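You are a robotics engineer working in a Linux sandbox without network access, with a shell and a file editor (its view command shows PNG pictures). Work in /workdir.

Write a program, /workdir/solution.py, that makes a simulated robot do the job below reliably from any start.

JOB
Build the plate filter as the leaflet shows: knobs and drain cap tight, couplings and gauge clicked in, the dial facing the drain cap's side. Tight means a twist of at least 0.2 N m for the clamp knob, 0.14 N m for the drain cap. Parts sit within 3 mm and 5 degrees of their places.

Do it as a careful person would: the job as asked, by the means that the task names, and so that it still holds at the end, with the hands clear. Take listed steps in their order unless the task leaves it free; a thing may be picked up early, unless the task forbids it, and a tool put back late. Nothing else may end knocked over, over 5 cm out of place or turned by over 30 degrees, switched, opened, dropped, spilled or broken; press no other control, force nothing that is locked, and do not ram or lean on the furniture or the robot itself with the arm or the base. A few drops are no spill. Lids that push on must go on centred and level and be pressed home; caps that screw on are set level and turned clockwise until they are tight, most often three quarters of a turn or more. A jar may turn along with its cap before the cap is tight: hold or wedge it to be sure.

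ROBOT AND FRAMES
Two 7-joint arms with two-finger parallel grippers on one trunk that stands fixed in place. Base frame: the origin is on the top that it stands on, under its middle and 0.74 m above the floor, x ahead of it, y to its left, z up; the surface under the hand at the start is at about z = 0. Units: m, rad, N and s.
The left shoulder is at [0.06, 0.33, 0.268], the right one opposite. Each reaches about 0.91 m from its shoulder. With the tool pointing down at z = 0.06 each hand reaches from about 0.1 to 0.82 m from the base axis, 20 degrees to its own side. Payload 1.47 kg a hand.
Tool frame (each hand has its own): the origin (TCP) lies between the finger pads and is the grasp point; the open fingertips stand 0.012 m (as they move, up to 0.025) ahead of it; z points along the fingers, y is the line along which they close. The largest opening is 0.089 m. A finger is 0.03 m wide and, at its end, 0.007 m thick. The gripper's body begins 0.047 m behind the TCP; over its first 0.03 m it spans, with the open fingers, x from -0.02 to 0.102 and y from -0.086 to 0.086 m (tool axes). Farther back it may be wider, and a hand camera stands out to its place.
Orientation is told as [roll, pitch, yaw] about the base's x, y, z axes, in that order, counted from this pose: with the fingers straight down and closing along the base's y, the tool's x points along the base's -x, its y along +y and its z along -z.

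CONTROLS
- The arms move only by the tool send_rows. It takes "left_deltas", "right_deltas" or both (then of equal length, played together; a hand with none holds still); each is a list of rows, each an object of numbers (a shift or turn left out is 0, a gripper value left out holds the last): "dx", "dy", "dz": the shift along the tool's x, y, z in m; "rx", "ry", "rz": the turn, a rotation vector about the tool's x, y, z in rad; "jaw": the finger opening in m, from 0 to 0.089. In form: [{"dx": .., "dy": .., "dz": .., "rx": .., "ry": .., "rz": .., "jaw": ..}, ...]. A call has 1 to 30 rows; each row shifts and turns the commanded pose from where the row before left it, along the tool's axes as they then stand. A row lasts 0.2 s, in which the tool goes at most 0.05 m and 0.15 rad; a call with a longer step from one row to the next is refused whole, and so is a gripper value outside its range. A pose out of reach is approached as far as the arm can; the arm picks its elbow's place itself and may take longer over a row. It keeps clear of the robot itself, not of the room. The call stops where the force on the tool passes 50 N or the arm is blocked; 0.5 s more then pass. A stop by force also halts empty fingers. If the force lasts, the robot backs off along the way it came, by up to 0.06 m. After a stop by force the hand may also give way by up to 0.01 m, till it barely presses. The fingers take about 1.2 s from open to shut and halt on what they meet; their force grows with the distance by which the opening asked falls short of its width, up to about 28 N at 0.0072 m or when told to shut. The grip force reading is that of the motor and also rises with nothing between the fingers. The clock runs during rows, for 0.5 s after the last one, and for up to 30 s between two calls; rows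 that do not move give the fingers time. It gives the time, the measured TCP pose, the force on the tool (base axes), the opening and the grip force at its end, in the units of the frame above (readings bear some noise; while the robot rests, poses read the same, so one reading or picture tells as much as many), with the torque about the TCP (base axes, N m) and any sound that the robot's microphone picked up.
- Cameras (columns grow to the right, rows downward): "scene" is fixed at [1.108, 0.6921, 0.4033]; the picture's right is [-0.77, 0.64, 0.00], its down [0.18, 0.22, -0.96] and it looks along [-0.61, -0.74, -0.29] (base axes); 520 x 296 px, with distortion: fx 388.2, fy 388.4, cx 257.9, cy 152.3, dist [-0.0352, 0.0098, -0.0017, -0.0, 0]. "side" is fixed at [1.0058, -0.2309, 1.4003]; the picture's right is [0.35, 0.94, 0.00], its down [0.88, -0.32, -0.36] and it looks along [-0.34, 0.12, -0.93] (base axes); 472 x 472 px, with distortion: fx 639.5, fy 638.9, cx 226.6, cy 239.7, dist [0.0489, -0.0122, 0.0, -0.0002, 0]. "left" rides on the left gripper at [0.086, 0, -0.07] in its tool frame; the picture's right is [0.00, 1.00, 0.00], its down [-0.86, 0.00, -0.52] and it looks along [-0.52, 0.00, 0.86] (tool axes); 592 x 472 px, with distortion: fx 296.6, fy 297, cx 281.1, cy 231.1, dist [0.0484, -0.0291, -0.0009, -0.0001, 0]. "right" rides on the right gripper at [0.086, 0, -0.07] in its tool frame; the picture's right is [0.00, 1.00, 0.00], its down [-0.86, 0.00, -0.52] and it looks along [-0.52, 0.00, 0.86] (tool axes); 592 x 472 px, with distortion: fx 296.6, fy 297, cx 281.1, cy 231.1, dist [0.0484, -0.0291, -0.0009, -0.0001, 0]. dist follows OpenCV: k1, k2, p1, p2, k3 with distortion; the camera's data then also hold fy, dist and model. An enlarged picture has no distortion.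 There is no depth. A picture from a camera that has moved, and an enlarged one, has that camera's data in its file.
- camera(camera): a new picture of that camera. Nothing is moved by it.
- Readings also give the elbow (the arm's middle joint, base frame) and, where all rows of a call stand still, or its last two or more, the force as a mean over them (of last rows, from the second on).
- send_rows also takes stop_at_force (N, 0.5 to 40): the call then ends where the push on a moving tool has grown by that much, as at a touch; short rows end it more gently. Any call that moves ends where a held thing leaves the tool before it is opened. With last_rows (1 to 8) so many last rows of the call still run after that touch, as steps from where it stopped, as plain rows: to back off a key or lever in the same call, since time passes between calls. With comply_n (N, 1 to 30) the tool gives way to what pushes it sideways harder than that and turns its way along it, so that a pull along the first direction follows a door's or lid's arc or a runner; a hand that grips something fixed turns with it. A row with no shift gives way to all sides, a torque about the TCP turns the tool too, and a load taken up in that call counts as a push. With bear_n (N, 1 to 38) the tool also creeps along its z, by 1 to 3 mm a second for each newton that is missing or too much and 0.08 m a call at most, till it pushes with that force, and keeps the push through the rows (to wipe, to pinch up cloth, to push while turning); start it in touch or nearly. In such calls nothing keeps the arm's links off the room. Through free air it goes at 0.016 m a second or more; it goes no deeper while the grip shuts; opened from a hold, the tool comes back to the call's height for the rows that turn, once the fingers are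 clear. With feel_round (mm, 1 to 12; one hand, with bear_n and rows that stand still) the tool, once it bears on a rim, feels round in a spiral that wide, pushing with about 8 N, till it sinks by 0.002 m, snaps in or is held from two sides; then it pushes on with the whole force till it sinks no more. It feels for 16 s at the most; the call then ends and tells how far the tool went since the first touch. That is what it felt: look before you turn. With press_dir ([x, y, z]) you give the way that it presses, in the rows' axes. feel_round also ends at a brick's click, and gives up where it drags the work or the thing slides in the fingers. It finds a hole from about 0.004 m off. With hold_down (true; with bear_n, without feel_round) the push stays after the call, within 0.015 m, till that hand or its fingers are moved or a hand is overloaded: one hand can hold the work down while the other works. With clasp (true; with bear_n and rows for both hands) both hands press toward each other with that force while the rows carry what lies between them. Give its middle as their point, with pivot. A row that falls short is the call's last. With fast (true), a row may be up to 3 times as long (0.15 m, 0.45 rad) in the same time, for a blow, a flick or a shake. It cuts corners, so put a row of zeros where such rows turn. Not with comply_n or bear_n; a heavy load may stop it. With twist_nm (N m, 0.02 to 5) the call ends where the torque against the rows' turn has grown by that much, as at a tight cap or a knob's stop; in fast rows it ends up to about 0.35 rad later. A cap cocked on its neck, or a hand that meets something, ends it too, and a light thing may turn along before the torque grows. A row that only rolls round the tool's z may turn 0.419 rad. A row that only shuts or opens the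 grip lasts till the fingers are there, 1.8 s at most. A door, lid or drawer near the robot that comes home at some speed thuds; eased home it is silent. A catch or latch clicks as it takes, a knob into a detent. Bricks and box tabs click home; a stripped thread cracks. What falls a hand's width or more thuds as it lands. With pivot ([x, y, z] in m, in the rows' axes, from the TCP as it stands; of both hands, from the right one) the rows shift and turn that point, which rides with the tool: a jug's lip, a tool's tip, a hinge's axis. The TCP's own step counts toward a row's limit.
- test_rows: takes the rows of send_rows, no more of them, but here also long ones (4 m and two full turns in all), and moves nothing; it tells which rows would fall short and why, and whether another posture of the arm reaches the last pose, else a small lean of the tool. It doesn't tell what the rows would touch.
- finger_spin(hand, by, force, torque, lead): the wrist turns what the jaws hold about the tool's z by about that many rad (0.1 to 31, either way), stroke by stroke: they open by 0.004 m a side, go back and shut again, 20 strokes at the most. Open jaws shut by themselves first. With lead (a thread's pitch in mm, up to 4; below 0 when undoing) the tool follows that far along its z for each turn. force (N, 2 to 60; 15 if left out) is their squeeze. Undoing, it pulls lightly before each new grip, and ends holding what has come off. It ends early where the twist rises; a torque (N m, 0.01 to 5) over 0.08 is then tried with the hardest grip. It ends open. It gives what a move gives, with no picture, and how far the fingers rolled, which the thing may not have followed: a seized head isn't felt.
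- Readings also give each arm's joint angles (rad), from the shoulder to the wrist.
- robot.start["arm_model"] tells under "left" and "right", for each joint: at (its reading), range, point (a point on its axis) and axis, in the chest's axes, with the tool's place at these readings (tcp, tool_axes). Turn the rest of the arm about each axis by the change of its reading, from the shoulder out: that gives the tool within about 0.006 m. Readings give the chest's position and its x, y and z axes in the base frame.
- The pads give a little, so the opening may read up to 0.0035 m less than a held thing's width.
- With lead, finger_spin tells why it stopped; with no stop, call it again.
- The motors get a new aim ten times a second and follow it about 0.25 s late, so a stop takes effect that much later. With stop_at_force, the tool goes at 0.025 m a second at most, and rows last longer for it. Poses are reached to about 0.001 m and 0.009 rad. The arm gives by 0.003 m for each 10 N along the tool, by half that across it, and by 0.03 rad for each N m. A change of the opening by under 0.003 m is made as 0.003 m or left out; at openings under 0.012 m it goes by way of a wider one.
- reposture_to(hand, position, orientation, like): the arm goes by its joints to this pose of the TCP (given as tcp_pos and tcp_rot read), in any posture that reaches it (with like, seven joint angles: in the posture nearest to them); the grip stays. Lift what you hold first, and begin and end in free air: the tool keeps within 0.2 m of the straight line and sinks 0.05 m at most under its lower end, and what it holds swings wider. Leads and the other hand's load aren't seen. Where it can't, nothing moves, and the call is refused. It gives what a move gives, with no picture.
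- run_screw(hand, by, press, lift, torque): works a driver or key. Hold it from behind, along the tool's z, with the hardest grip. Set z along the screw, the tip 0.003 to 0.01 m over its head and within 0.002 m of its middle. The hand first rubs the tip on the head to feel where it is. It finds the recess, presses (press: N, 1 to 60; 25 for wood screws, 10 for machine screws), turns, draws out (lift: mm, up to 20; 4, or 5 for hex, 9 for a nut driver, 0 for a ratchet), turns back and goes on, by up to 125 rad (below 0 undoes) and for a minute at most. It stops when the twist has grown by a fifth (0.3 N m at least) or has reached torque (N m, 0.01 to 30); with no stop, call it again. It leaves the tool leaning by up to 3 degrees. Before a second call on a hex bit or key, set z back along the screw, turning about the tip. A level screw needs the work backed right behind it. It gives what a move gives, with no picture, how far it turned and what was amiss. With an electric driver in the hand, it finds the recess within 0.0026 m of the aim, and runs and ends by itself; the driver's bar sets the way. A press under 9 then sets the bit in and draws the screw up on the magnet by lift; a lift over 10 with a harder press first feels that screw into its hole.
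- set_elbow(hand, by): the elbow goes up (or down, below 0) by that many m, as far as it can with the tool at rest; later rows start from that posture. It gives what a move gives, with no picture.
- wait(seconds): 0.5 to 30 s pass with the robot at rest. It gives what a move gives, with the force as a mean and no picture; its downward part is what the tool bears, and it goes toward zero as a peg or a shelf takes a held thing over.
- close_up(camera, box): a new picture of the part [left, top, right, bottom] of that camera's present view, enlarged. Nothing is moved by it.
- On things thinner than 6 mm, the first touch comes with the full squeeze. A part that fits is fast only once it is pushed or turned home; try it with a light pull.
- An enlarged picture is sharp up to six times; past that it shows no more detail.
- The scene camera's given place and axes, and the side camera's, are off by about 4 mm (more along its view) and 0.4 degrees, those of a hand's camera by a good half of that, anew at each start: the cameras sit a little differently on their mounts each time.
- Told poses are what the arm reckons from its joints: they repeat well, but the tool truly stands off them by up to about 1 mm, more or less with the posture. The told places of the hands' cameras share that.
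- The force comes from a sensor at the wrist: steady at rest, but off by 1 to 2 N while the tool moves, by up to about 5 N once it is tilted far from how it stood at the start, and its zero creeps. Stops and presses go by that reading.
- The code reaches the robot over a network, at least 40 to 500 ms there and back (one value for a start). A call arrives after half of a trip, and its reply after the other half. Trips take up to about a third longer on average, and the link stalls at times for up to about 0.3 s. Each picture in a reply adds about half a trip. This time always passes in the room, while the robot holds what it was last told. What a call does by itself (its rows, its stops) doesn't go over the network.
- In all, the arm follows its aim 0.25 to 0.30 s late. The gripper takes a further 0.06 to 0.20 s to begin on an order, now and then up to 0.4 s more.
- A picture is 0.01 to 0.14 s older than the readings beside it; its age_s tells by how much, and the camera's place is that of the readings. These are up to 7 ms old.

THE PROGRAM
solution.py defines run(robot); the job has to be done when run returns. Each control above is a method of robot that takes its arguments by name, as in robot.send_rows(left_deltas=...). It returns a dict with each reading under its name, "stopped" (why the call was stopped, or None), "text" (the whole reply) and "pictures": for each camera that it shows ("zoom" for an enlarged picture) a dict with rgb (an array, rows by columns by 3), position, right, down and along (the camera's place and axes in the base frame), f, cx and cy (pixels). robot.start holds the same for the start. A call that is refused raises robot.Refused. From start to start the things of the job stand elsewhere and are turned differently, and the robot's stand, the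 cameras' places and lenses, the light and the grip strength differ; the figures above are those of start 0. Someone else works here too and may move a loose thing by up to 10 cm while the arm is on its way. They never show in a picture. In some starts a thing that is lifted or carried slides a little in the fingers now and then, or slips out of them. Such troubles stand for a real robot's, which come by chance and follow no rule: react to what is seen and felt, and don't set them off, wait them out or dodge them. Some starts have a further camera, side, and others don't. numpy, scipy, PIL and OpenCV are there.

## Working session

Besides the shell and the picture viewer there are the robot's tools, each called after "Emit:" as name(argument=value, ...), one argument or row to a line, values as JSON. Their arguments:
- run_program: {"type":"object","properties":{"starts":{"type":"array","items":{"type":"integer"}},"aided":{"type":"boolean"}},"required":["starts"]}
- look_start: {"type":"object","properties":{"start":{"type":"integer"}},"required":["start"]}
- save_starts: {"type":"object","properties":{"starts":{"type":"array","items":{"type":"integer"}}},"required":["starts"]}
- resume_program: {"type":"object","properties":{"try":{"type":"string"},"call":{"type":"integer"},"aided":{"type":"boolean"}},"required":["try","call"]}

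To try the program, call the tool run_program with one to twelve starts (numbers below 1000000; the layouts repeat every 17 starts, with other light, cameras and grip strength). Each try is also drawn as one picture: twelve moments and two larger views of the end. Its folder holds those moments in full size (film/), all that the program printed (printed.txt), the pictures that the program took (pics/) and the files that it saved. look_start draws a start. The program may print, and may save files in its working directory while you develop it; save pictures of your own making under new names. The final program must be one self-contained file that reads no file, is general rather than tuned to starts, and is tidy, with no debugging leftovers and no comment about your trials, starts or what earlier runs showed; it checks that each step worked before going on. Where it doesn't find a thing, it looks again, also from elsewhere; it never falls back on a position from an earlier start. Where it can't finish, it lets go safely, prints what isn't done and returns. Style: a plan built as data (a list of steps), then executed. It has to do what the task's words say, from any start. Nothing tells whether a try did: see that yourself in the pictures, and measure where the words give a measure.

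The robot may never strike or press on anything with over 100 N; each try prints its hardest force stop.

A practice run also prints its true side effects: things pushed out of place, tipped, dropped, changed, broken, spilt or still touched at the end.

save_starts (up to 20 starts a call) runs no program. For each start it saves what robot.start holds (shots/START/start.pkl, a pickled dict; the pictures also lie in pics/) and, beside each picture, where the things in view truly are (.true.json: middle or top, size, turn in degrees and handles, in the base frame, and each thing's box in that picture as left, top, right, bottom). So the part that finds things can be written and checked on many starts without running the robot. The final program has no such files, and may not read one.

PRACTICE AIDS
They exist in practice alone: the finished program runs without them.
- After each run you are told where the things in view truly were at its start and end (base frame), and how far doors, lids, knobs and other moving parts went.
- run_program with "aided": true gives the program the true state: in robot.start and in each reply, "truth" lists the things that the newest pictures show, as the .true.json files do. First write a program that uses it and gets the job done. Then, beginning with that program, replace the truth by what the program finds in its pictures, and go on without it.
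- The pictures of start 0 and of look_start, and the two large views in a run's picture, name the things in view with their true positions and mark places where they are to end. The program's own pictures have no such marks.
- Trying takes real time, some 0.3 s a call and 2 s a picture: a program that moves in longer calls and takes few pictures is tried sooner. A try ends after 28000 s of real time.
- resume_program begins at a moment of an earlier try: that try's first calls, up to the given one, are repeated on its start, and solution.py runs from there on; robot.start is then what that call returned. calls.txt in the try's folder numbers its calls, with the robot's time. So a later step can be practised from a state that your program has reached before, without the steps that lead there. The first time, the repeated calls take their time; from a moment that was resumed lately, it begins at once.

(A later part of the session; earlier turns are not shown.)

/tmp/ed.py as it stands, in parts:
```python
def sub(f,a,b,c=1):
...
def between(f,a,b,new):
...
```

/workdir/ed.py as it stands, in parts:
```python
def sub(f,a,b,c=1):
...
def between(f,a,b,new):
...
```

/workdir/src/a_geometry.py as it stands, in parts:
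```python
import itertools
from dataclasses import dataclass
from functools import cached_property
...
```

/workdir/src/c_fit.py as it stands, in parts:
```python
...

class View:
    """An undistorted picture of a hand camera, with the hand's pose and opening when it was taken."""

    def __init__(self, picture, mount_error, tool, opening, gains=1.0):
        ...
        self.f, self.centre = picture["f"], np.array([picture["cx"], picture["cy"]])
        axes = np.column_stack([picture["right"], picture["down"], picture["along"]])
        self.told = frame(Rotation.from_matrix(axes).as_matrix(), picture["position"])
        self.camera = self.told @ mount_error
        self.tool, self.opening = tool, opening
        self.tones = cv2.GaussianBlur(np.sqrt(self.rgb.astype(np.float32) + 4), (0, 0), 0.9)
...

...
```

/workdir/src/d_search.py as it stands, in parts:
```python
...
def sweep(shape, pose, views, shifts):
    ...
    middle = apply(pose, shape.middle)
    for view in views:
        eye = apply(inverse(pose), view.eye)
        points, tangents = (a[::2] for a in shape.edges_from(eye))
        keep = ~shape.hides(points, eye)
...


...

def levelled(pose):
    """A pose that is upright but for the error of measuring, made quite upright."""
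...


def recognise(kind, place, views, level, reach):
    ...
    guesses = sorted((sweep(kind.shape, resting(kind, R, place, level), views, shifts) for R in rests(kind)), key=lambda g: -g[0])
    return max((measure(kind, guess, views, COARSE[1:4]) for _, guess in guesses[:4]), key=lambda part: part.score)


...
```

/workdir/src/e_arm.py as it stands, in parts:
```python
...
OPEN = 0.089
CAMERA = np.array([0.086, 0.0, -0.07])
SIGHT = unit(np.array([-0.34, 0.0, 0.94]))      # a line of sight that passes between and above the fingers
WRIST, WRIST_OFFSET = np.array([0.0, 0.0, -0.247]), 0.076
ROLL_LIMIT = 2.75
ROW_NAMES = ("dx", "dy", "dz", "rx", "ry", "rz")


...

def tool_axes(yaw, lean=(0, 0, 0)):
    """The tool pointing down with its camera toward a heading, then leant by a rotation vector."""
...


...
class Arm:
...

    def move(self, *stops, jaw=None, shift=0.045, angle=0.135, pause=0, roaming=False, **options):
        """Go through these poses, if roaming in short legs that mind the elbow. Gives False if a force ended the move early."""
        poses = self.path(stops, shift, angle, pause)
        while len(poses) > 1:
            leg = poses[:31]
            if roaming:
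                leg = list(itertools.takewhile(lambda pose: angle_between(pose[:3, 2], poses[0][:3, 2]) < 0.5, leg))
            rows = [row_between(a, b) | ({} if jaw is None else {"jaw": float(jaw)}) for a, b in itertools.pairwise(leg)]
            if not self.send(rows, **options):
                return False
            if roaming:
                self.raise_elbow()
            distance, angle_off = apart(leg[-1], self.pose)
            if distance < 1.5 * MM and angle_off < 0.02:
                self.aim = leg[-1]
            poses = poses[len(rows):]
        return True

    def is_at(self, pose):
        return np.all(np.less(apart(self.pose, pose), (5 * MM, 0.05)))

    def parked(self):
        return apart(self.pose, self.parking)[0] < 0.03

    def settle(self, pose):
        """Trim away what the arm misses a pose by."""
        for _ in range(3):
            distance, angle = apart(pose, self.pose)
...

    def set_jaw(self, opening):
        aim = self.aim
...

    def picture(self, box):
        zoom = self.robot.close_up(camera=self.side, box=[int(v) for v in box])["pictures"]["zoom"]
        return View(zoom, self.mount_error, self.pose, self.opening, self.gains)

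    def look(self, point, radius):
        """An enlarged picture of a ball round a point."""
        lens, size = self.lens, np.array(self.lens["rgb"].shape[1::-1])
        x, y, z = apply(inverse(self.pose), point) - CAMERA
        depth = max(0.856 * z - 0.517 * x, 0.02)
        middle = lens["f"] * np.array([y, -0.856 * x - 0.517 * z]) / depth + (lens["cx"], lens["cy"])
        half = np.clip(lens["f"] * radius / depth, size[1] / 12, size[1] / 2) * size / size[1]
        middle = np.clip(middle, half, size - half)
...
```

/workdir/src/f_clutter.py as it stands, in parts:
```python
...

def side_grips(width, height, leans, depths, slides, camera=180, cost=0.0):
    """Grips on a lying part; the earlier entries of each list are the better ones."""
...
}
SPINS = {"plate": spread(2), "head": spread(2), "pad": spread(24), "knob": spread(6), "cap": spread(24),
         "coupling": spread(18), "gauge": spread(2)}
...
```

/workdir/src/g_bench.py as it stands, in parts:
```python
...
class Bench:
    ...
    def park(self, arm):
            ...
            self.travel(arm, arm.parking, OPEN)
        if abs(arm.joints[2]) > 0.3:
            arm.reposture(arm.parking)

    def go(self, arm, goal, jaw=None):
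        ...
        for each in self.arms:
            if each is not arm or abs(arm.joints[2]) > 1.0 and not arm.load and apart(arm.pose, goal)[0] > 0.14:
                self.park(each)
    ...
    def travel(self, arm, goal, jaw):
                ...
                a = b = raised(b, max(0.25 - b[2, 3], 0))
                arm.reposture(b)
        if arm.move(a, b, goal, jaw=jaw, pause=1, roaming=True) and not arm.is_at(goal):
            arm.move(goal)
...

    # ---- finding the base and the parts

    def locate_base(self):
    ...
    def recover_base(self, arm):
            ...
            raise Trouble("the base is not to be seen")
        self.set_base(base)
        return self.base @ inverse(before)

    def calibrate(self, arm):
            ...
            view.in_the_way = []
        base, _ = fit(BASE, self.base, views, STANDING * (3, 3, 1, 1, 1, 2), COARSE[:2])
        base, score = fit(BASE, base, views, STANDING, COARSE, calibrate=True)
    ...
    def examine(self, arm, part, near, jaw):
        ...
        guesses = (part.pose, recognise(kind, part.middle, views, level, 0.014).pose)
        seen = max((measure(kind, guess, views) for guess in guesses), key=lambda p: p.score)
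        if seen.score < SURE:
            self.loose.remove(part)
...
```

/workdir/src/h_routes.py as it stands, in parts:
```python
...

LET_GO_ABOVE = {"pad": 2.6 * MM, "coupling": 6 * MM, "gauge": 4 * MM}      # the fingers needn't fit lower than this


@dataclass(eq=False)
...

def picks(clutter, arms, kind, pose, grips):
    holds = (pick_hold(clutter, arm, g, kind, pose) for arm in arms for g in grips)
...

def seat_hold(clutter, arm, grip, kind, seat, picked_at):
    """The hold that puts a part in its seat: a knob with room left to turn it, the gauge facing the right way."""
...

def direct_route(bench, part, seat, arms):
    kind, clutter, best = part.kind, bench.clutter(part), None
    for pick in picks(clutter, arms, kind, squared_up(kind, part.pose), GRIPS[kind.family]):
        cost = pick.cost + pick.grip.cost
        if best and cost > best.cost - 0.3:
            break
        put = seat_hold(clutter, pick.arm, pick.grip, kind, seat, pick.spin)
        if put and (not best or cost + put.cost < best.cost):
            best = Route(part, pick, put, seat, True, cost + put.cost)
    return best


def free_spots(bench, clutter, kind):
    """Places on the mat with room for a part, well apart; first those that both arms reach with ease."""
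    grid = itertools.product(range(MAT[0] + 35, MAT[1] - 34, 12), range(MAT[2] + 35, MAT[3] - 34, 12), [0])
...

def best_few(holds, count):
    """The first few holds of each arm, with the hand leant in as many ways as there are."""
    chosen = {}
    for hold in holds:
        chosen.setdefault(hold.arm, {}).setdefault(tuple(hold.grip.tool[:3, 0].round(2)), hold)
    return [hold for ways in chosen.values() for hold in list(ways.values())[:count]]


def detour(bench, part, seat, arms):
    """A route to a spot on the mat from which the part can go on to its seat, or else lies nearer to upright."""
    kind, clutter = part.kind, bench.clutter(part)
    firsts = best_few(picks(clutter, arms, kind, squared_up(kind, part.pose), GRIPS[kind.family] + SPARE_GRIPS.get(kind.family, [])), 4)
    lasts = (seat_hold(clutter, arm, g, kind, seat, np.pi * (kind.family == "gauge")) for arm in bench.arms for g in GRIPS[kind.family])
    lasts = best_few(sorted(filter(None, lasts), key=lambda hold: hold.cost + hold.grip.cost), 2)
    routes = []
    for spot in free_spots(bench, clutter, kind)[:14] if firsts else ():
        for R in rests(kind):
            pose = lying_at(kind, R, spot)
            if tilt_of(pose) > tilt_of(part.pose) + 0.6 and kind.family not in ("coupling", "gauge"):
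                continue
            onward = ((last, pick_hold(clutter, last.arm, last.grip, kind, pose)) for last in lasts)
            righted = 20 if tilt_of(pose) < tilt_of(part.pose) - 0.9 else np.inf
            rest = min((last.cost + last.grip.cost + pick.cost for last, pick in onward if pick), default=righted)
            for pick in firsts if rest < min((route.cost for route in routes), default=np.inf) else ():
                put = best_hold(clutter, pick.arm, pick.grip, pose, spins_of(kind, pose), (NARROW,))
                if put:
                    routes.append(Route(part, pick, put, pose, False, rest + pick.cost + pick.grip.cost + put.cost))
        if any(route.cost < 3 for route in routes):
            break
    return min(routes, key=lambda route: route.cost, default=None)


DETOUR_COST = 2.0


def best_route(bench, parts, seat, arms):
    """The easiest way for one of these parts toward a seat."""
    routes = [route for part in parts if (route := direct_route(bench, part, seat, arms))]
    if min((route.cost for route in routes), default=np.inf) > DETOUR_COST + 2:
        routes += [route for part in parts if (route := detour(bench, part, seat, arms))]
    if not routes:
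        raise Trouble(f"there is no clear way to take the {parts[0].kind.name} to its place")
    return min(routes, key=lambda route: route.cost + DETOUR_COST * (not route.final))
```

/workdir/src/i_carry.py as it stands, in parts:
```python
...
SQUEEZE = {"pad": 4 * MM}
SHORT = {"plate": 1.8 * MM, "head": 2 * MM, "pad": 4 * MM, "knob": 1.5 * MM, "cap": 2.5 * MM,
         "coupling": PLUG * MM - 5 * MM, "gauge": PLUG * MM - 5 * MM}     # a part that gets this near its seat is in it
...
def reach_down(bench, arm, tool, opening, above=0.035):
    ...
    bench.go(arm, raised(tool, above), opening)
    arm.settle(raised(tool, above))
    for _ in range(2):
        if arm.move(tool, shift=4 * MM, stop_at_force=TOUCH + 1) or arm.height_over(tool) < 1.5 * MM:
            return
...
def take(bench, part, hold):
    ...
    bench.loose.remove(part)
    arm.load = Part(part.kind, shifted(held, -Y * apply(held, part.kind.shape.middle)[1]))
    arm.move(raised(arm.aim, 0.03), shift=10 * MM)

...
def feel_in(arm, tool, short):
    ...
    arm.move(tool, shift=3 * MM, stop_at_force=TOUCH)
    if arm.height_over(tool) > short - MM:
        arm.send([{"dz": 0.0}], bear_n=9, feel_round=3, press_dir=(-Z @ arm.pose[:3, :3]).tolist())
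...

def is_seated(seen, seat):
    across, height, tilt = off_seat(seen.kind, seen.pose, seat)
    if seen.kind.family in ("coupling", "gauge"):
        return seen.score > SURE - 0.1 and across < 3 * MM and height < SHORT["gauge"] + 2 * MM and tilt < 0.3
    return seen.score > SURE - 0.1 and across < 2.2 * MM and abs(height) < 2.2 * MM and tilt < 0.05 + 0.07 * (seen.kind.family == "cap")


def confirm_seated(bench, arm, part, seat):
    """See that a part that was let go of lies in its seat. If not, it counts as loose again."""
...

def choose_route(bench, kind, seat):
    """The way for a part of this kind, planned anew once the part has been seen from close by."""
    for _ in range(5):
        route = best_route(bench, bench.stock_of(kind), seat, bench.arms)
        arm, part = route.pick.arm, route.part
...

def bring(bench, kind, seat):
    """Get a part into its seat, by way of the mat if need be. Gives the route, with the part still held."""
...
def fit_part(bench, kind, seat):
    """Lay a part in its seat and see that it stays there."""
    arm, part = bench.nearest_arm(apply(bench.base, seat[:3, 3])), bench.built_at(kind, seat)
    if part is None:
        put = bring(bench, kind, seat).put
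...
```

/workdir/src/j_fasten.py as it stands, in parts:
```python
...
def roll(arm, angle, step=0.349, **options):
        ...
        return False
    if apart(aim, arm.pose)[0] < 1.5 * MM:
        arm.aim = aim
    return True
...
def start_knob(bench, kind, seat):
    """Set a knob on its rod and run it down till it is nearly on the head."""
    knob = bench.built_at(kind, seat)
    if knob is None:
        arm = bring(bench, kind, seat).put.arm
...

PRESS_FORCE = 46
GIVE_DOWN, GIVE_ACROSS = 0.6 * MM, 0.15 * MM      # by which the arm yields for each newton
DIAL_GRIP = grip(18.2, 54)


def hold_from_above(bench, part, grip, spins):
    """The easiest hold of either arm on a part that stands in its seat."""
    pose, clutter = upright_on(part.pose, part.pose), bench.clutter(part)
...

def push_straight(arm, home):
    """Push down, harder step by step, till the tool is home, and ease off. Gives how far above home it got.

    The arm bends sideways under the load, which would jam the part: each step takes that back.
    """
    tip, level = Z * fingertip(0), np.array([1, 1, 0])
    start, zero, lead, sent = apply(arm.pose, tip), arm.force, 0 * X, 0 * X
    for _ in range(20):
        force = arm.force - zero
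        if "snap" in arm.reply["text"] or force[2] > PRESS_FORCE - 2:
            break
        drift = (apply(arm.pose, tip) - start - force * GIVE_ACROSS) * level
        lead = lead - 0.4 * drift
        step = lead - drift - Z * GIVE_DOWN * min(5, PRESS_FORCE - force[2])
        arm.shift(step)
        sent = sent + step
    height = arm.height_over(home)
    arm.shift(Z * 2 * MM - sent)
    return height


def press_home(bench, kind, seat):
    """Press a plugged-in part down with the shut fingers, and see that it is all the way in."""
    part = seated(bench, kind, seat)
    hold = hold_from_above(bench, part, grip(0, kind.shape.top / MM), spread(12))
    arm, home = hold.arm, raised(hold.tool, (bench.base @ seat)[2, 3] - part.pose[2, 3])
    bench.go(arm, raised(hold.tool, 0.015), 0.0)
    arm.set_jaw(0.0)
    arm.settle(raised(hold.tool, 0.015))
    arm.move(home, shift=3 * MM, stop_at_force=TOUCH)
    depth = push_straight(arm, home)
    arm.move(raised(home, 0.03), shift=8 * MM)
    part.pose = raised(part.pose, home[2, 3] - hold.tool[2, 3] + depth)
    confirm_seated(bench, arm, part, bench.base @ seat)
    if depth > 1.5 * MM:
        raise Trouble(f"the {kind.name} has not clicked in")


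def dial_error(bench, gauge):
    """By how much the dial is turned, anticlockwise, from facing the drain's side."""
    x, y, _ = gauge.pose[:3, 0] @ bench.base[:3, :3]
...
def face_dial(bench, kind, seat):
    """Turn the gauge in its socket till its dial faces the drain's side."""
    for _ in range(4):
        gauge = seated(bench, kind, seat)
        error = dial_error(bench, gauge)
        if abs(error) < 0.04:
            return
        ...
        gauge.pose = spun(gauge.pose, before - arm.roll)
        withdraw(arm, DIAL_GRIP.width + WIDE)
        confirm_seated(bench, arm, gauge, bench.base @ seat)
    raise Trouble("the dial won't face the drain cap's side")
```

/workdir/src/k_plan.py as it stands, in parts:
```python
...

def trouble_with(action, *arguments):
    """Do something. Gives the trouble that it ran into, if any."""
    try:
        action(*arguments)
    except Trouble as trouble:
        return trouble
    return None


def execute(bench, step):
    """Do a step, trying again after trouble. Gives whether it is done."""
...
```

```bash
cd /workdir; cp -r src src_032; cat > e1.py <<'E'
from ed import *
# ---- c: camera pose helper
sub('c','''class View:
    """An undistorted''','''def camera_pose(picture):
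    axes = np.column_stack([picture["right"], picture["down"], picture["along"]])
    return frame(Rotation.from_matrix(axes).as_matrix(), picture["position"])


class View:
    """An undistorted''')
sub('c','''        axes = np.column_stack([picture["right"], picture["down"], picture["along"]])
        self.told = frame(Rotation.from_matrix(axes).as_matrix(), picture["position"])
        self.camera = self.told @ mount_error
''','''        self.told = camera_pose(picture)
        self.camera = self.told @ mount_error
''')
# ---- d: polish
sub('d','''def levelled(pose):''','''def polished(part, views):
    """The best fit close about a part's pose: a shadow or a highlight may have drawn the first one aside."""
    for _ in range(2):
        about = frame(p=part.middle)
        jolts = [frame(p=Z * side * 3 * MM) for side in (-1, 1)]
        jolts += [spun(about, side * 0.13) @ inverse(about) for side in (-1, 1) if part.kind.family != "pad"]
        best = max((measure(part.kind, jolt @ part.pose, views, FINE) for jolt in jolts), key=lambda p: p.score)
        if best.score < part.score + 0.02:
            break
        part = best
    return part


def levelled(pose):''')
sub('d','''    return max((measure(kind, guess, views, COARSE[1:4]) for _, guess in guesses[:4]), key=lambda part: part.score)
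''','''    part = max((measure(kind, guess, views, COARSE[1:4]) for _, guess in guesses[:4]), key=lambda p: p.score)
    return polished(part, views) if 0.35 < part.score < 0.7 else part
''')
# ---- e
sub('e','''CAMERA = np.array([0.086, 0.0, -0.07])
''','''CAMERA = np.array([0.0857, 0.0, -0.0704])
MOUNT = frame(axes_from(np.array([-0.5171, 0, 0.8559]), -X - 0.6042 * Z), CAMERA)
''')
sub('e','''ROLL_LIMIT = 2.75
''','''ROLL_LIMIT = 2.75
ELBOW_ON_TOP = -0.15        # the third joint's angle that keeps the upper arm well off the leaflet
''')
between('e','''    def move(self, *stops''','''    def is_at(''','''    def move(self, *stops, jaw=None, shift=0.045, angle=0.135, pause=0, roaming=False, **options):
        """Go through these poses, if roaming in short legs that mind the elbow. Gives False if a force ended the move early."""
        poses = self.path(stops, shift, angle, pause)
        while len(poses) > 1:
            leg = poses[:31]
            if roaming:
                leg = list(itertools.takewhile(
                    lambda pose: angle_between(pose[:3, 2], poses[0][:3, 2]) < 0.5 and apart(pose, poses[0])[1] < 1.7, leg))
            rows = [row_between(a, b) | ({} if jaw is None else {"jaw": float(jaw)}) for a, b in itertools.pairwise(leg)]
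            if not self.send(rows, **options):
                return False
            self.expect(leg[-1])
            if roaming:
                self.straighten()
            poses = poses[len(rows):]
        return True

    def expect(self, pose):
        """Note that the arm was told to hold this pose, unless it stays away from it even when given time."""
        def arrived():
            return np.all(np.less(apart(pose, self.pose), (1.7 * MM, 0.02)))
        if not arrived():
            self.call("wait", seconds=0.5)
        if arrived():
            self.aim = pose

''')
between('e','''    def settle(self, pose):''','''    def set_jaw(''','''    def settle(self, pose, finely=False):
        """Trim away what the arm misses a pose by; finely, by the place that the camera tells."""
        for _ in range(3):
            if np.all(np.less(apart(pose, self.pose), (0.3 * MM, 0.006) if finely else (0.8 * MM, 0.008))):
                break
            self.aim = self.pose
            self.move(pose)
            if finely:
                self.look(pose[:3, 3], 0.05)

    def reposture(self, pose, like=None):
        """Go by the joints, into the posture nearest to the one given or else into one with the elbow on top."""
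        angles = Rotation.from_matrix(pose[:3, :3] @ DOWN).as_euler("xyz")
        if like is None:
            swing_angle = self.swing_sign * np.arctan2(*(apply(pose, WRIST) - self.shoulder)[1::-1])
            like = (swing_angle, 0, ELBOW_ON_TOP, 1.9, 0, 1.3, self.roll_sign * self.roll_at(pose))
        self.call("reposture_to", hand=self.side, position=pose[:3, 3].tolist(), orientation=angles.tolist(),
                  like=[float(q) for q in like])
        self.expect(pose)

    def straighten(self):
        """Bring the elbow back on top if rows have let it drift to one side, where the upper arm could meet the room."""
        aim = self.aim
        if not 0.6 < abs(self.joints[2] - ELBOW_ON_TOP) < 1.7:
            return
        lifts = (raised(aim, max(height - aim[2, 3], 0)) for height in (0.25, 0.21, 0.17))
        high = next((pose for pose in lifts if self.strain(pose) < 3), None)
        if high is not None:
            self.move(high)
            drift = np.clip(self.joints[2] - ELBOW_ON_TOP, -0.8, 0.8)
            trouble_with(self.reposture, high, self.joints + 1.2 * drift * np.array([1, 0, -1, 0, 0, 0, 0]))
            self.move(aim)

''')
sub('e','''def tool_axes(yaw''','''def trouble_with(action, *arguments):
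    """Do something. Gives the trouble that it ran into, if any."""
    try:
        action(*arguments)
    except Trouble as trouble:
        return trouble
    return None


def tool_axes(yaw''')
between('k','def trouble_with','def execute','')
between('e','''    def picture(self, box):''','''    def look(self''','''    def picture(self, box):
        """An enlarged picture, taken at rest. Its camera's place tells the hand's pose more finely than the readings do."""
        for _ in range(3):
            zoom = self.robot.close_up(camera=self.side, box=[int(v) for v in box])["pictures"]["zoom"]
            before, self.pose = self.pose, camera_pose(zoom) @ inverse(MOUNT)
            if apart(before, self.pose)[0] < 1.5 * MM:
                break
        return View(zoom, self.mount_error, self.pose, self.opening, self.gains)

''')
sub('e','''        x, y, z = apply(inverse(self.pose), point) - CAMERA
        depth = max(0.856 * z - 0.517 * x, 0.02)
        middle = lens["f"] * np.array([y, -0.856 * x - 0.517 * z]) / depth + (lens["cx"], lens["cy"])
''','''        *across, depth = apply(inverse(self.pose @ MOUNT), point)
        depth = max(depth, 0.02)
        middle = lens["f"] * np.array(across) / depth + (lens["cx"], lens["cy"])
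''')
# ---- g
sub('g','''        if abs(arm.joints[2]) > 0.3:
''','''        if abs(arm.joints[2] - ELBOW_ON_TOP) > 0.4:
''')
sub('g','abs(arm.joints[2]) > 1.0 and','abs(arm.joints[2]) > 1.3 and')
sub('g','''                arm.reposture(b)
''','''                if trouble := trouble_with(arm.reposture, b):
                    arm.shunned.append(goal)
                    raise trouble
''')
between('g','''        base, _ = fit(BASE, self.base, views, STANDING * (3, 3, 1, 1, 1, 2), COARSE[:2])''','''        self.set_base(base)
        self.mat = self.base''','''        trials = []
        for spin, shift in ((0, 0), (-0.012, 0), (0.012, 0), (0, 2.5 * MM), (0, -2.5 * MM)):
            for view in views:
                view.camera = view.told
            base, score = fit(BASE, shifted(spun(self.base, spin), X * shift), views, STANDING, COARSE, calibrate=True)
            trials.append((score, base, inverse(views[0].told) @ views[0].camera))
        score, base, mount_error = max(trials, key=lambda trial: trial[0])
        if score < SURE:
            raise Trouble(f"the {arm.side} camera gives no clear picture of the base")
        arm.mount_error, arm.gains = mount_error, mat_gains(views, self.mat)
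''')
sub('g','''        for view in views:
            view.in_the_way = []
        trials''','''        if len(views) < 3:
            raise Trouble(f"the {arm.side} camera can't get round the base")
        for view in views:
            view.in_the_way = []
        trials''')
sub('g','''        seen = max((measure(kind, guess, views) for guess in guesses), key=lambda p: p.score)
''','''        seen = polished(max((measure(kind, guess, views) for guess in guesses), key=lambda p: p.score), views)
''')
# ---- f: grips
between('f','def side_grips','SPINS = {','''def grips(width, heights, leans=(0,), depths=(0,), slides=(0,), cameras=(0,), cost=0.0):
    """Every blend of these choices; the earlier entries of each list are the better ones."""
    choices = itertools.product(*map(enumerate, (heights, leans, depths, slides, cameras)))
    return [grip(width, height, depth, lean, slide, camera, cost + 0.7 * h + 0.15 * i + 0.35 * j + 0.15 * k + 0.2 * n)
            for (h, height), (i, lean), (j, depth), (k, slide), (n, camera) in choices]


GRIPS = {       # with which a part can be put in its place
    "plate": grips(56, (1, 2.2, 4, 6, 7.8), cameras=(90,))
    + grips(56, (1, 2.2, 4, 7.8), slides=(0, 9, -9), cameras=(101, 79, 112, 68), cost=1.2),
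    "head": grips(56, (2, 4, 7, 9.5), cameras=(90,)) + grips(56, (4, 9.5), slides=(0, 9, -9), cameras=(105, 75), cost=1.8),
    "pad": grips(46, (1.4,)) + grips(46, (2.6, 3.8), cost=1.5),
    "knob": grips(27.5, (16, 21)),
    "cap": grips(25.7, (4, 8)) + grips(25.7, (7,), (15, 25), cameras=(0, 180), cost=0.6),
    "coupling": grips(20, (22,), (60, 68, 52, 75), (2.5, 1.2), (0, -3, -6), (180,))
    + grips(20, (22,), (45, 38), (2.5, 1.2), (6, 9), cost=0.8),
    "gauge": grips(40, (54,), (50, 60, 42, 70), (3, 1, -1.5), (8, 4))
    + grips(40, (54,), (62, 69, 75), (3, 1, -1.5), (-7, -3), (180,)),
}
BOTH_WAYS, ENDWISE = (0, 180), (90, 270)
SPARE_GRIPS = {     # with which it can only be laid down elsewhere, or another way up
    "knob": grips(28.5, (24.5,), (45, 60, 90, 120, 135), (8, 5, 2), (0,), BOTH_WAYS, 1)
    + grips(28.5, (24.5,), (90,), (5, 2), (9, -9), BOTH_WAYS, 1.5) + grips(16.8, (3,), (90,), (4, 1), (0,), BOTH_WAYS, 1.5)
    + grips(30, (15,), (90,), (4, 0, -3), (0, 8, -8), ENDWISE, 1.5) + grips(28.5, (28,), (180,), cost=1),
    "cap": grips(25.7, (9,), (45, 60, 90, 135), (3,), (0,), BOTH_WAYS, 1) + grips(17, (8.5,), (90,), (3, -3), (0,), ENDWISE, 1.5),
    "coupling": grips(20, (21,), (90, 105, 120), (5, 2.5, 0.6), (0, 7, -7), BOTH_WAYS)
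    + grips(49, (24.5,), (90,), (4, 1), (0, 8, -8), ENDWISE, 1.5),
    "gauge": grips(40, (54,), (90, 105, 120), (5, 1.5, -2.5), (0, 7, -7), BOTH_WAYS)
    + grips(40, (54,), (90,), (4, -2.5), (0,), (28, -28, 152, 208), 0.5) + grips(74, (37,), (90,), (4, 1), (0,), ENDWISE, 2),
}
''')
# ---- h
between('h','def direct_route','def free_spots','''def direct_route(bench, part, seat, arms):
    kind, clutter, best = part.kind, bench.clutter(part), None
    for grip, arm in itertools.product(sorted(GRIPS[kind.family], key=lambda g: g.cost), arms):
        bound = best.cost - 0.3 if best else np.inf
        if grip.cost > bound:
            break
        pick = pick_hold(clutter, arm, grip, kind, squared_up(kind, part.pose))
        put = pick and grip.cost + pick.cost < bound and seat_hold(clutter, arm, grip, kind, seat, pick.spin)
        if put and (not best or grip.cost + pick.cost + put.cost < best.cost):
            best = Route(part, pick, put, seat, True, grip.cost + pick.cost + put.cost)
    return best


''')
between('h','def detour(','DETOUR_COST','''def detour(bench, part, seat, arms):
    """A route to a spot on the mat from which the part can go on to its seat; else to nearer upright, or just into the clear."""
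    kind, clutter = part.kind, bench.clutter(part)
    usable = GRIPS[kind.family] + SPARE_GRIPS.get(kind.family, [])
    firsts = best_few(picks(clutter, arms, kind, squared_up(kind, part.pose), usable), 5)
    lasts = (seat_hold(clutter, arm, g, kind, seat, np.pi * (kind.family == "gauge"))
             for arm in bench.arms for g in GRIPS[kind.family] if g.cost < 1.2)
    lasts = best_few(sorted(filter(None, lasts), key=lambda hold: hold.cost + hold.grip.cost), 2)
    routes = []
    for tried, spot in enumerate(free_spots(bench, clutter, kind)[:14] if firsts else ()):
        for R in rests(kind):
            pose = lying_at(kind, R, spot)
            righted = tilt_of(part.pose) - tilt_of(pose)
            if righted < -0.6 and kind.family not in ("coupling", "gauge"):
                continue
            onward = ((last, pick_hold(clutter, last.arm, last.grip, kind, pose)) for last in lasts)
            rest = min((last.cost + last.grip.cost + pick.cost for last, pick in onward if pick), default=20 if righted > 0.9 else 30)
            for pick in firsts:
                cost = rest + pick.cost + pick.grip.cost
                if cost < min((route.cost for route in routes), default=np.inf) - 0.2:
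                    if put := best_hold(clutter, pick.arm, pick.grip, pose, spins_of(kind, pose), (NARROW,)):
                        routes.append(Route(part, pick, put, pose, False, cost + put.cost))
        if any(route.cost < 3 + tried ** 2 for route in routes):
            break
    return min(routes, key=lambda route: route.cost, default=None)


''')
# ---- i
sub('i','"pad": 4 * MM, "knob"','"pad": 6.5 * MM, "knob"')
sub('i','''    arm.load = Part(part.kind, shifted(held, -Y * apply(held, part.kind.shape.middle)[1]))
''','''    arm.load = Part(part.kind, shifted(held, -Y * (inverse(arm.pose) @ hold.tool)[1, 3]))
''')
sub('i','if arm.height_over(tool) > short - MM:','if arm.height_over(tool) > short:')
sub('i','''        arm.settle(raised(tool, above))
        way_in = feel_in if route.final and kind.family in ("cap", "coupling", "gauge") else lower
''','''        arm.settle(raised(tool, above), finely=route.final)
        way_in = feel_in if route.final and kind.family in ("knob", "cap", "coupling", "gauge") else lower
''')
between('i','def is_seated','def confirm_seated','''def is_seated(seen, seat):
    across, height, tilt = off_seat(seen.kind, seen.pose, seat)
    if seen.kind.family in ("coupling", "gauge"):
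        return seen.score > SURE - 0.1 and across < 5 * MM and height < SHORT["gauge"] + 2 * MM and tilt < 0.3
    return seen.score > SURE - 0.1 and across < 3.2 * MM and abs(height) < 2.4 * MM and tilt < 0.05 + 0.07 * (seen.kind.family == "cap")


''')
between('i','def choose_route','def bring','''def in_seat(bench, kind, seat):
    """The part in a seat, if any. One that has gone missing may have dropped into it, or onto it."""
    if bench.built_at(kind, seat) is None and kind in bench.missing():
        pose = bench.base @ seat
        seen, views = sight(bench, bench.nearest_arm(pose[:3, 3]), Part(kind, pose), twice=True)
        seen = max(seen, recognise(kind, seen.middle, views, pose[2, 3], 0.012), key=lambda p: p.score)
        if seen.score > SURE + 0.1 and seen.pose[2, 3] > pose[2, 3] - 2.4 * MM:
            (bench.built if is_seated(seen, pose) else bench.loose).append(seen)
    return bench.built_at(kind, seat)


def choose_route(bench, kind, seat):
    """The way for a part of this kind, planned anew once the part has been seen from close by."""
    for _ in range(5):
        parts = bench.stock_of(kind)
        route = best_route(bench, parts, seat, bench.arms)
        part = route.part if route else min(parts, key=lambda p: p.score)
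        arm = route.pick.arm if route else bench.nearest_arm(part.middle)
        if bench.examine(arm, part, route.pick.tool if route else arm.pose, max(route.pick.opening if route else 0, 0.05)):
            if route := best_route(bench, [part], seat, [arm]):
                return route
    raise Trouble(f"there is no clear way to take the {kind.name} to its place")


''')
sub('i','''    for _ in range(4):
        route = choose_route''','''    for _ in range(5):
        route = choose_route''')
sub('i','''    arm, part = bench.nearest_arm(apply(bench.base, seat[:3, 3])), bench.built_at(kind, seat)
''','''    part = in_seat(bench, kind, seat)
    arm = bench.arm_for(apply(bench.base, seat[:3, 3]))
''')
sub('i','bench.nearest_arm(pose[:3, 3]), Part','bench.arm_for(pose[:3, 3]), Part')
sub('g','''    # ---- finding the base and the parts
''','''    def arm_for(self, point):
        """The arm that is at a place already, or else the nearest."""
        return next((arm for arm in self.arms if flat_distance(arm.pose[:3, 3], point) < 0.12), self.nearest_arm(point))

    # ---- finding the base and the parts
''')
sub('h','''    if not routes:
        raise Trouble(f"there is no clear way to take the {parts[0].kind.name} to its place")
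    return min(routes, key=lambda route: route.cost + DETOUR_COST * (not route.final))''','''    return min(routes, key=lambda route: route.cost + DETOUR_COST * (not route.final), default=None)''')
sub('h','"""The easiest way for one of these parts toward a seat."""','"""The easiest way for one of these parts toward a seat, or None."""')
# ---- j
sub('j','''    knob = bench.built_at(kind, seat)
''','''    knob = in_seat(bench, kind, seat)
''')
sub('j','''    if apart(aim, arm.pose)[0] < 1.5 * MM:
''','''    if apart(aim, arm.pose)[0] < 1.7 * MM:
''')
between('j','PRESS_FORCE = 46','def hold_from_above','''PRESS_FORCE = 46
GIVE_DOWN, GIVE_ACROSS = 0.6 * MM, 0.15 * MM      # by which the arm yields for each newton
PRESS_GRIPS = {"coupling": grip(12, 28.2), "gauge": grip(0, 74)}      # fingertips on the collar, astride the barb; on the rim
DIAL_GRIP = grip(18.2, 54)


''')
between('j','def push_straight','def dial_error','''def push_straight(arm, home):
    """Push down, harder step by step, till there is a click, and ease off. Gives whether there was, and how far above home.

    The arm bends sideways and the hand tips under the load, which would jam the part: each step takes that back.
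    """
    tip, level = frame(p=Z * fingertip(arm.opening)), np.array([1, 1, 0])
    rest, start, told, zero, lead = arm.pose, arm.pose @ tip, arm.pose, arm.force, 0 * X
    for _ in range(16):
        force, now = arm.force - zero, apply(arm.pose, tip[:3, 3])
        if "snap" in arm.reply["text"] or force[2] > PRESS_FORCE - 2:
            break
        drift = (0.3 * (now - start[:3, 3]) - force * GIVE_ACROSS) * level
        lead = lead - 0.4 * drift
        goal = frame(home[:3, :3], now + lead - drift - Z * GIVE_DOWN * min(5, PRESS_FORCE - force[2])) @ inverse(tip)
        told = told @ inverse(arm.pose) @ goal
        if not arm.send([row_between(arm.pose, goal)]):
            told = arm.pose
            break
    clicked, height = "snap" in arm.reply["text"], arm.height_over(home)
    arm.aim = told
    arm.move(raised(rest, 2 * MM), shift=0.02)
    return clicked, height


def press_home(bench, kind, seat):
    """Press a plugged-in part down with the fingertips till it clicks, or is as deep as its seat lets it go."""
    part, grip = seated(bench, kind, seat), PRESS_GRIPS[kind.family]
    hold = hold_from_above(bench, part, grip, spread(12))
    arm, astride = hold.arm, kind.family == "coupling"
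    bench.go(arm, raised(hold.tool, 0.03), astride * (grip.width + WIDE))
    if astride:
        check_base(bench, arm, part.middle)
    seat = bench.base @ seat
    home = frame(hold.tool[:3, :3], seat[:3, 3] + Z * grip.tool[2, 3])
    above = raised(home, max(part.pose[2, 3] - seat[2, 3], 0) + 4 * MM)
    reach_down(bench, arm, above, astride * (grip.width + WIDE), 0.024)
    arm.set_jaw(grip.width)
    arm.move(raised(home, -2 * MM), shift=3 * MM, stop_at_force=TOUCH)
    clicked, depth = push_straight(arm, home)
    withdraw(arm, astride * (grip.width + NARROW))
    part.pose = upright_on(seat, raised(part.pose, seat[2, 3] + depth - part.pose[2, 3]))
    if not clicked or abs(depth) > 2.5 * MM:
        confirm_seated(bench, arm, part, seat)
        if depth > 1.5 * MM:
            raise Trouble(f"the {kind.name} has not clicked in")


''')
between('j','''    for _ in range(4):
        gauge = seated''','''        error = dial_error''','''    for _ in range(4):
        fit_part(bench, kind, seat)
        gauge = bench.built_at(kind, seat)
''')
sub('j','''        withdraw(arm, DIAL_GRIP.width + WIDE)
        confirm_seated(bench, arm, gauge, bench.base @ seat)
''','''        withdraw(arm, DIAL_GRIP.width + WIDE)
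''')
E
python e1.py && cat > q.py <<'E'
exec(open('off.py').read())
print(MOUNT)
for st,n,name,k in (('032_start3/step21.pkl',3,'gauge',21),('032_start1/step13.pkl',1,'knob',13),('032_start3/step19.pkl',3,'blue coupling',19),('032_start3/step17.pkl',3,'red coupling',17),('032_start3/step01.pkl',3,'feed plate',1),('032_start1/step11.pkl',1,'head',11),('032_start3/step15.pkl',3,'drain cap',15)):
    b=bench_at(st,n); step=make_plan()[k]; kind=KINDS[name]
    for i in range(4):
        t=time.time(); r=best_route(b,[p for p in b.loose if p.kind is kind],b.base@step.seat,b.arms); print(name,fr(r),'%.1fs'%(time.time()-t))
        if not r or r.final: break
        r.part.pose=spun(r.seat,r.put.spin-r.pick.spin)
E
python q.py
```

```text
[[ 0.    -0.856 -0.517  0.086]
 [ 1.     0.     0.     0.   ]
 [-0.    -0.517  0.856 -0.07 ]
 [ 0.     0.     0.     1.   ]]
gauge DETOUR gauge(327.7 311.7 7.1|t89.9 y-74.7) pick r(342.4 259.8 33.9|y1.84 l-0.01,0.02) c0.37 g0.70 r-0.7 o55 put r(402.3 -9.5 43.1|y1.05 l0.00,0.00) c0.08 g0.70 r-0.2 o47 to (429.3 37.3 16.3|t90.0 y-120.0) cost 1.78 6.5s
gauge ROUTE gauge(429.3 37.3 16.3|t90.0 y-120.0) pick l(400.4 -12.8 38.4|y-2.09 l0.42,-0.24) c0.21 g0.00 r0.8 o55 put l(477.6 21.1 185.3|y0.01 l0.02,-1.08) c0.42 g0.00 r-2.1 o47 to (499.7 21.5 123.5|t0.0 y0.9) cost 0.63 0.4s
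knob DETOUR knob(435.3 150.5 16.1|t75.5 y-250.5) pick l(440.7 159.5 43.3|y0.13 l0.22,0.28) c0.16 g1.85 r-0.8 o45 put l(397.6 6.5 44.9|y-1.22 l0.08,-0.23) c0.09 g1.85 r-0.0 o37 to (389.6 3.6 17.0|t76.0 y28.0) cost 32.10 25.6s
knob DETOUR knob(389.6 3.6 17.0|t76.0 y28.0) pick l(408.1 10.3 39.5|y-2.79 l0.08,-0.23) c0.09 g1.30 r1.6 o44 put l(408.1 10.3 39.5|y-2.79 l0.08,-0.23) c0.09 g1.30 r1.6 o36 to (389.6 3.6 17.0|t76.0 y28.0) cost 31.49 27.0s
knob DETOUR knob(389.6 3.6 17.0|t76.0 y28.0) pick l(408.1 10.3 39.5|y-2.79 l0.08,-0.23) c0.09 g1.30 r1.6 o44 put l(408.1 10.3 39.5|y-2.79 l0.08,-0.23) c0.09 g1.30 r1.6 o36 to (389.6 3.6 17.0|t76.0 y28.0) cost 31.49 26.3s
knob DETOUR knob(389.6 3.6 17.0|t76.0 y28.0) pick l(408.1 10.3 39.5|y-2.79 l0.08,-0.23) c0.09 g1.30 r1.6 o44 put l(408.1 10.3 39.5|y-2.79 l0.08,-0.23) c0.09 g1.30 r1.6 o36 to (389.6 3.6 17.0|t76.0 y28.0) cost 31.49 26.8s
blue coupling ROUTE blue coupling(739.3 209.1 9.0|t87.8 y-221.3) pick l(719.0 227.3 32.8|y2.43 l-0.33,-0.36) c0.86 g0.30 r-2.3 o35 put l(568.5 103.6 64.5|y-1.74 l-1.03,0.18) c0.59 g0.30 r2.2 o27 to (564.6 81.2 30.3|t0.0 y0.1) cost 1.75 1.3s
red coupling ROUTE red coupling(634.9 52.4 18.0|t89.8 y-198.5) pick r(608.6 61.4 40.1|y2.82 l-0.09,-0.24) c2.39 g0.45 r-1.9 o35 put r(570.9 -64.1 64.2|y1.74 l1.29,0.22) c0.97 g0.45 r-2.3 o27 to (567.2 -42.3 30.3|t0.0 y-0.2) cost 3.81 5.6s
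feed plate ROUTE feed plate(533.3 -315.6 15.6|t1.0 y-0.1) pick r(533.1 -315.3 38.7|y1.57 l-0.02,-0.01) c0.08 g0.00 r-1.3 o71 put r(498.8 19.3 60.8|y1.57 l-0.00,-0.00) c0.26 g0.00 r-0.8 o63 to (498.8 19.3 37.7|t0.0 y0.0) cost 0.34 0.1s
head ROUTE head(427.8 -236.3 15.5|t10.8 y61.1) pick l(427.9 -230.9 44.1|y-0.51 l-0.19,0.00) c0.35 g1.40 r-0.4 o71 put l(499.4 -30.9 136.8|y-1.57 l-0.00,-0.00) c0.10 g1.40 r0.8 o63 to (499.4 -30.9 107.7|t0.0 y-0.0) cost 1.85 0.1s
drain cap ROUTE drain cap(515.7 384.7 8.9|t2.9 y-2.9) pick l(516.6 385.8 38.1|y-1.84 l-0.04,0.03) c0.08 g0.00 r1.8 o41 put l(567.0 19.7 61.2|y-0.00 l-0.00,-0.00) c0.41 g0.00 r-0.6 o33 to (567.0 19.7 32.0|t0.0 y-0.1) cost 0.49 0.2s
```

```bash
cd /workdir; cat > q.py <<'E'
exec(open('off.py').read())
b=bench_at('032_start1/step13.pkl',1); kind=KINDS['knob']
p=[p for p in b.loose if p.kind is kind][0]; cl=b.clutter(p)
sp=free_spots(b,cl,kind); print(np.array(sp[:5]))
p.pose=lying_at(kind,rests(kind)[6],sp[0]); print(fp(p.pose))
t=time.time();P=picks(cl,b.arms,kind,p.pose,GRIPS['knob']+SPARE_GRIPS['knob']);print(time.time()-t)
up=lying_at(kind,np.eye(3),sp[0])
for h in best_few(P,50):
    put=best_hold(cl,h.arm,h.grip,up,spins_of(kind,up),(NARROW,))
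    print(fh(h),h.grip.tool[:3,2].round(2),put and fh(put))
g=SPARE_GRIPS['knob'][2]
print(g.tool)
for s in spread(12):
    t=spun(p.pose,s)@g.tool
    print(ft(t),[ (round(a.strain(t),2),np.round(np.array(cl.gaps(a,t,0.036))*1000,1)) for a in b.arms])
E
python q.py
```

```text
[[ 0.408  0.01   0.008]
 [ 0.408  0.058  0.008]
 [ 0.407 -0.122  0.008]
 [ 0.468  0.106  0.008]
 [ 0.469  0.154  0.008]]
(393.0 -2.3 17.0|t76.0 y48.0)
6.143405437469482
l(408.1 10.3 39.5|y-2.44 l0.16,-0.19) c0.10 g1.30 r1.2 o44 [-1.  0. -0.] None
l(408.1 10.3 39.5|y0.70 l0.16,-0.19) c0.10 g1.50 r-1.9 o44 [-1.  0. -0.] None
l(400.3 3.8 41.0|y-0.87 l0.16,-0.19) c0.31 g1.50 r-0.3 o45 [-1.  0. -0.] None
l(400.5 4.0 37.4|y0.70 l0.49,-0.59) c0.45 g2.00 r-2.4 o44 [-0.87  0.    0.5 ] None
l(400.3 3.8 41.0|y2.27 l0.16,-0.19) c1.64 g1.70 r2.8 o45 [-1.  0. -0.] None
r(395.8 7.4 45.5|y2.20 l-0.26,-0.51) c0.18 g2.35 r-0.6 o45 [-1.  0. -0.] None
r(408.1 10.3 39.5|y0.70 l0.16,-0.19) c1.03 g1.50 r0.3 o44 [-1.  0. -0.] None
r(395.8 7.4 45.5|y-0.94 l-0.26,-0.51) c0.81 g2.00 r2.6 o45 [-1.  0. -0.] None
r(408.1 10.3 39.5|y-2.44 l0.16,-0.19) c2.38 g1.30 r-2.8 o44 [-1.  0. -0.] None
[[ 0.707 -0.    -0.707  0.014]
 [-0.    -1.     0.     0.   ]
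 [-0.707  0.    -0.707  0.039]
 [ 0.     0.     0.     1.   ]]
(419.5 29.2 14.4|y1.66 l-1.79,0.91) [(inf, array([-106.,   -7.])), (inf, array([-97.7,  -7. ]))]
(415.2 32.4 19.5|y2.39 l-1.71,0.35) [(inf, array([-88. , -20.3])), (inf, array([-88. , -20.3]))]
(412.6 32.8 26.4|y2.89 l-1.40,0.10) [(inf, array([-23.2, -20.5])), (inf, array([-23.2, -20.5]))]
(412.6 30.2 33.3|y-3.02 l-1.03,0.08) [(0.66, array([-8.7, -6.8])), (1.69, array([-8.7, -6.8]))]
(414.9 25.4 38.3|y-2.72 l-0.67,0.20) [(inf, array([-3.9, 14.1])), (1.08, array([-3.9, 14.1]))]
(419.1 19.7 40.1|y-2.44 l-0.35,0.41) [(0.19, array([-8., -8.])), (inf, array([-8., -8.]))]
(424.1 14.5 38.3|y-2.17 l-0.08,0.69) [(0.25, array([-33.6, -33.6])), (1.62, array([-33.6, -33.6]))]
(428.4 11.3 33.3|y-1.87 l0.10,1.03) [(1.37, array([-29.8, -29.8])), (1.3, array([-29.8, -29.8]))]
(430.9 11.0 26.4|y-1.50 l0.14,1.39) [(inf, array([-23.8, -23.8])), (inf, array([-23.8, -23.8]))]
(431.0 13.5 19.5|y-0.99 l-0.05,1.74) [(inf, array([-88. , -23.4])), (inf, array([-88. , -23.4]))]
(428.6 18.3 14.4|y-0.27 l-0.59,1.92) [(inf, array([-80.7,  -7.4])), (inf, array([-82. ,  -7.4]))]
(424.4 24.1 12.6|y0.70 l-1.36,1.62) [(inf, array([-75.6,  -5.4])), (inf, array([-82.5,  -5.4]))]
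```

```bash
cd /workdir; cat > e1.py <<'E'
from ed import *
between('h','def best_few','DETOUR_COST =','''def best_few(holds, count):
    """The best few holds of each arm, with the hand leant in as many ways as there are."""
    chosen = {}
    for hold in sorted(filter(None, holds), key=lambda hold: hold.cost + hold.grip.cost):
        chosen.setdefault(hold.arm, {}).setdefault(tuple(hold.grip.tool[:3, 0].round(2)), hold)
    return [hold for ways in chosen.values() for hold in list(ways.values())[:count]]


def onward_holds(bench, clutter, kind, seat, spot):
    """Holds that lead on from the mat: to the seat, or at a higher cost to standing upright on a spot."""
    facing = np.pi * (kind.family == "gauge")
    seating = best_few((seat_hold(clutter, arm, g, kind, seat, facing)
                        for arm in bench.arms for g in GRIPS[kind.family] if g.cost < 1.2), 2)
    upright = lying_at(kind, np.eye(3), spot)
    righting = best_few((best_hold(clutter, arm, g, upright, SPINS[kind.family], (NARROW,))
                         for arm in bench.arms for g in SPARE_GRIPS.get(kind.family, []) if kind.family in ("knob", "cap")), 2)
    return seating + [replace(hold, cost=hold.cost + 2 * DETOUR_COST) for hold in righting]


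def detour(bench, part, seat, arms):
    """A route to a spot on the mat from which the part can go on."""
    kind, clutter = part.kind, bench.clutter(part)
    usable, spots = GRIPS[kind.family] + SPARE_GRIPS.get(kind.family, []), free_spots(bench, clutter, kind)[:14]
    firsts = best_few((pick_hold(clutter, arm, g, kind, squared_up(kind, part.pose)) for arm in arms for g in usable), 5)
    if not firsts or not spots:
        return None
    lasts, best = onward_holds(bench, clutter, kind, seat, spots[0]), None
    for tried, spot in enumerate(spots):
        for pose in (lying_at(kind, R, spot) for R in rests(kind)):
            if tilt_of(pose) > tilt_of(part.pose) + 0.6 and kind.family not in ("coupling", "gauge"):
                continue
            onward = ((last, pick_hold(clutter, last.arm, last.grip, kind, pose)) for last in lasts
                      if not best or last.cost + last.grip.cost < best.cost - 0.5)
            rest = min((last.cost + last.grip.cost + pick.cost for last, pick in onward if pick), default=np.inf)
            for pick in firsts:
                cost = rest + pick.cost + pick.grip.cost
                if cost < (best.cost - 0.2 if best else np.inf):
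                    put = best_hold(clutter, pick.arm, pick.grip, pose, spins_of(kind, pose), (NARROW,))
                    if put and (not best or cost + put.cost < best.cost):
                        best = Route(part, pick, put, pose, False, cost + put.cost)
        if best and best.cost < 3 + 2 * tried:
            break
    return best


''')
between('h','def picks(','def seat_hold','')
sub('h','''

DETOUR_COST = 2.0
''','')
sub('h','''lower than this
''','''lower than this
DETOUR_COST = 2.0
''')
sub('a','import dataclass','import dataclass, replace')
E
python e1.py; tail -22 src/h_routes.py | head -12; cat > q.py <<'E'
exec(open('off.py').read())
for st,n,name,k in (('032_start3/step21.pkl',3,'gauge',21),('032_start1/step13.pkl',1,'knob',13)):
    b=bench_at(st,n); step=make_plan()[k]; kind=KINDS[name]
    for i in range(4):
        t=time.time(); r=best_route(b,[p for p in b.loose if p.kind is kind],b.base@step.seat,b.arms); print(name,fr(r),'%.1fs'%(time.time()-t))
        if not r or r.final: break
        r.part.pose=spun(r.seat,r.put.spin-r.pick.spin)
E
python q.py
```

```text
            if tilt_of(pose) > tilt_of(part.pose) + 0.6 and kind.family not in ("coupling", "gauge"):
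                continue
            onward = ((last, pick_hold(clutter, last.arm, last.grip, kind, pose)) for last in lasts
                      if not best or last.cost + last.grip.cost < best.cost - 0.5)
            rest = min((last.cost + last.grip.cost + pick.cost for last, pick in onward if pick), default=np.inf)
            for pick in firsts:
                cost = rest + pick.cost + pick.grip.cost
                if cost < (best.cost - 0.2 if best else np.inf):
                    put = best_hold(clutter, pick.arm, pick.grip, pose, spins_of(kind, pose), (NARROW,))
                    if put and (not best or cost + put.cost < best.cost):
                        best = Route(part, pick, put, pose, False, cost + put.cost)
        if best and best.cost < 3 + 2 * tried:
gauge DETOUR gauge(327.7 311.7 7.1|t89.9 y-74.7) pick r(342.4 259.8 33.9|y1.84 l-0.01,0.02) c0.37 g0.70 r-0.7 o55 put r(402.3 -9.5 43.1|y1.05 l0.00,0.00) c0.08 g0.70 r-0.2 o47 to (429.3 37.3 16.3|t90.0 y-120.0) cost 1.78 5.9s
gauge ROUTE gauge(429.3 37.3 16.3|t90.0 y-120.0) pick l(400.4 -12.8 38.4|y-2.09 l0.42,-0.24) c0.21 g0.00 r0.8 o55 put l(477.6 21.1 185.3|y0.01 l0.02,-1.08) c0.42 g0.00 r-2.1 o47 to (499.7 21.5 123.5|t0.0 y0.9) cost 0.63 0.3s
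knob DETOUR knob(435.3 150.5 16.1|t75.5 y-250.5) pick l(437.6 178.4 43.3|y-1.44 l0.22,0.28) c0.36 g1.65 r0.8 o44 put l(414.4 63.5 44.6|y-2.44 l0.16,-0.19) c0.09 g1.65 r1.3 o36 to (393.2 45.7 17.0|t76.0 y48.0) cost 7.61 37.4s
knob DETOUR knob(393.2 45.7 17.0|t76.0 y48.0) pick l(418.2 66.7 37.6|y-2.44 l-0.35,0.41) c0.23 g1.00 r2.2 o44 put l(401.8 -0.3 45.1|y-2.09 l0.68,-0.39) c0.28 g1.00 r0.7 o36 to (407.9 10.2 8.5|t0.0 y0.0) cost 1.76 10.3s
knob ROUTE knob(407.9 10.2 8.5|t0.0 y90.0) pick l(407.9 10.2 49.6|y-2.62 l-0.00,-0.00) c0.10 g0.00 r1.7 o42 put l(499.2 11.7 171.6|y1.30 l-0.00,-0.00) c0.11 g0.00 r-2.0 o34 to (499.2 11.7 130.5|t0.0 y-0.3) cost 0.21 0.1s
```

```bash
cd /workdir; cat > q.py <<'E'
exec(open('off.py').read())
import cProfile,pstats
b=bench_at('032_start1/step13.pkl',1); step=make_plan()[13]; kind=KINDS['knob']
cProfile.run("best_route(b,[p for p in b.loose if p.kind is kind],b.base@step.seat,b.arms)",'/tmp/p')
pstats.Stats('/tmp/p').sort_stats('cumtime').print_stats(16)
print(len(b.clutter().cloud))
E
python q.py | cut -c1-150 | tail -24
```

```text
   Ordered by: cumulative time
   List reduced from 149 to 16 due to restriction <16>

   ncalls  tottime  percall  cumtime  percall filename:lineno(function)
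        1    0.000    0.000   42.141   42.141 {built-in method builtins.exec}
        1    0.000    0.000   42.141   42.141 <string>:1(<module>)
        1    0.000    0.000   42.141   42.141 /workdir/src/h_routes.py:112(best_route)
      980    0.152    0.000   42.040    0.043 /workdir/src/f_clutter.py:114(best_hold)
        1    0.003    0.003   41.914   41.914 /workdir/src/h_routes.py:86(detour)
     6441    6.209    0.001   39.901    0.006 /workdir/src/f_clutter.py:28(gaps)
      658    0.005    0.000   38.523    0.059 /workdir/src/h_routes.py:20(pick_hold)
96705/22410    0.028    0.000   33.284    0.001 {built-in method builtins.min}
      332    0.001    0.000   33.277    0.100 /workdir/src/h_routes.py:100(<genexpr>)
      616    0.002    0.000   33.276    0.054 /workdir/src/h_routes.py:98(<genexpr>)
  1156598   16.192    0.000   16.192    0.000 {method 'reduce' of 'numpy.ufunc' objects}
    12883    1.809    0.000   14.875    0.001 /workdir/src/f_clutter.py:19(distance)
   104402    6.448    0.000    9.999    0.000 /workdir/src/b_shapes.py:72(distance)
    90185    0.055    0.000    8.777    0.000 {method 'max' of 'numpy.ndarray' objects}


10186
```

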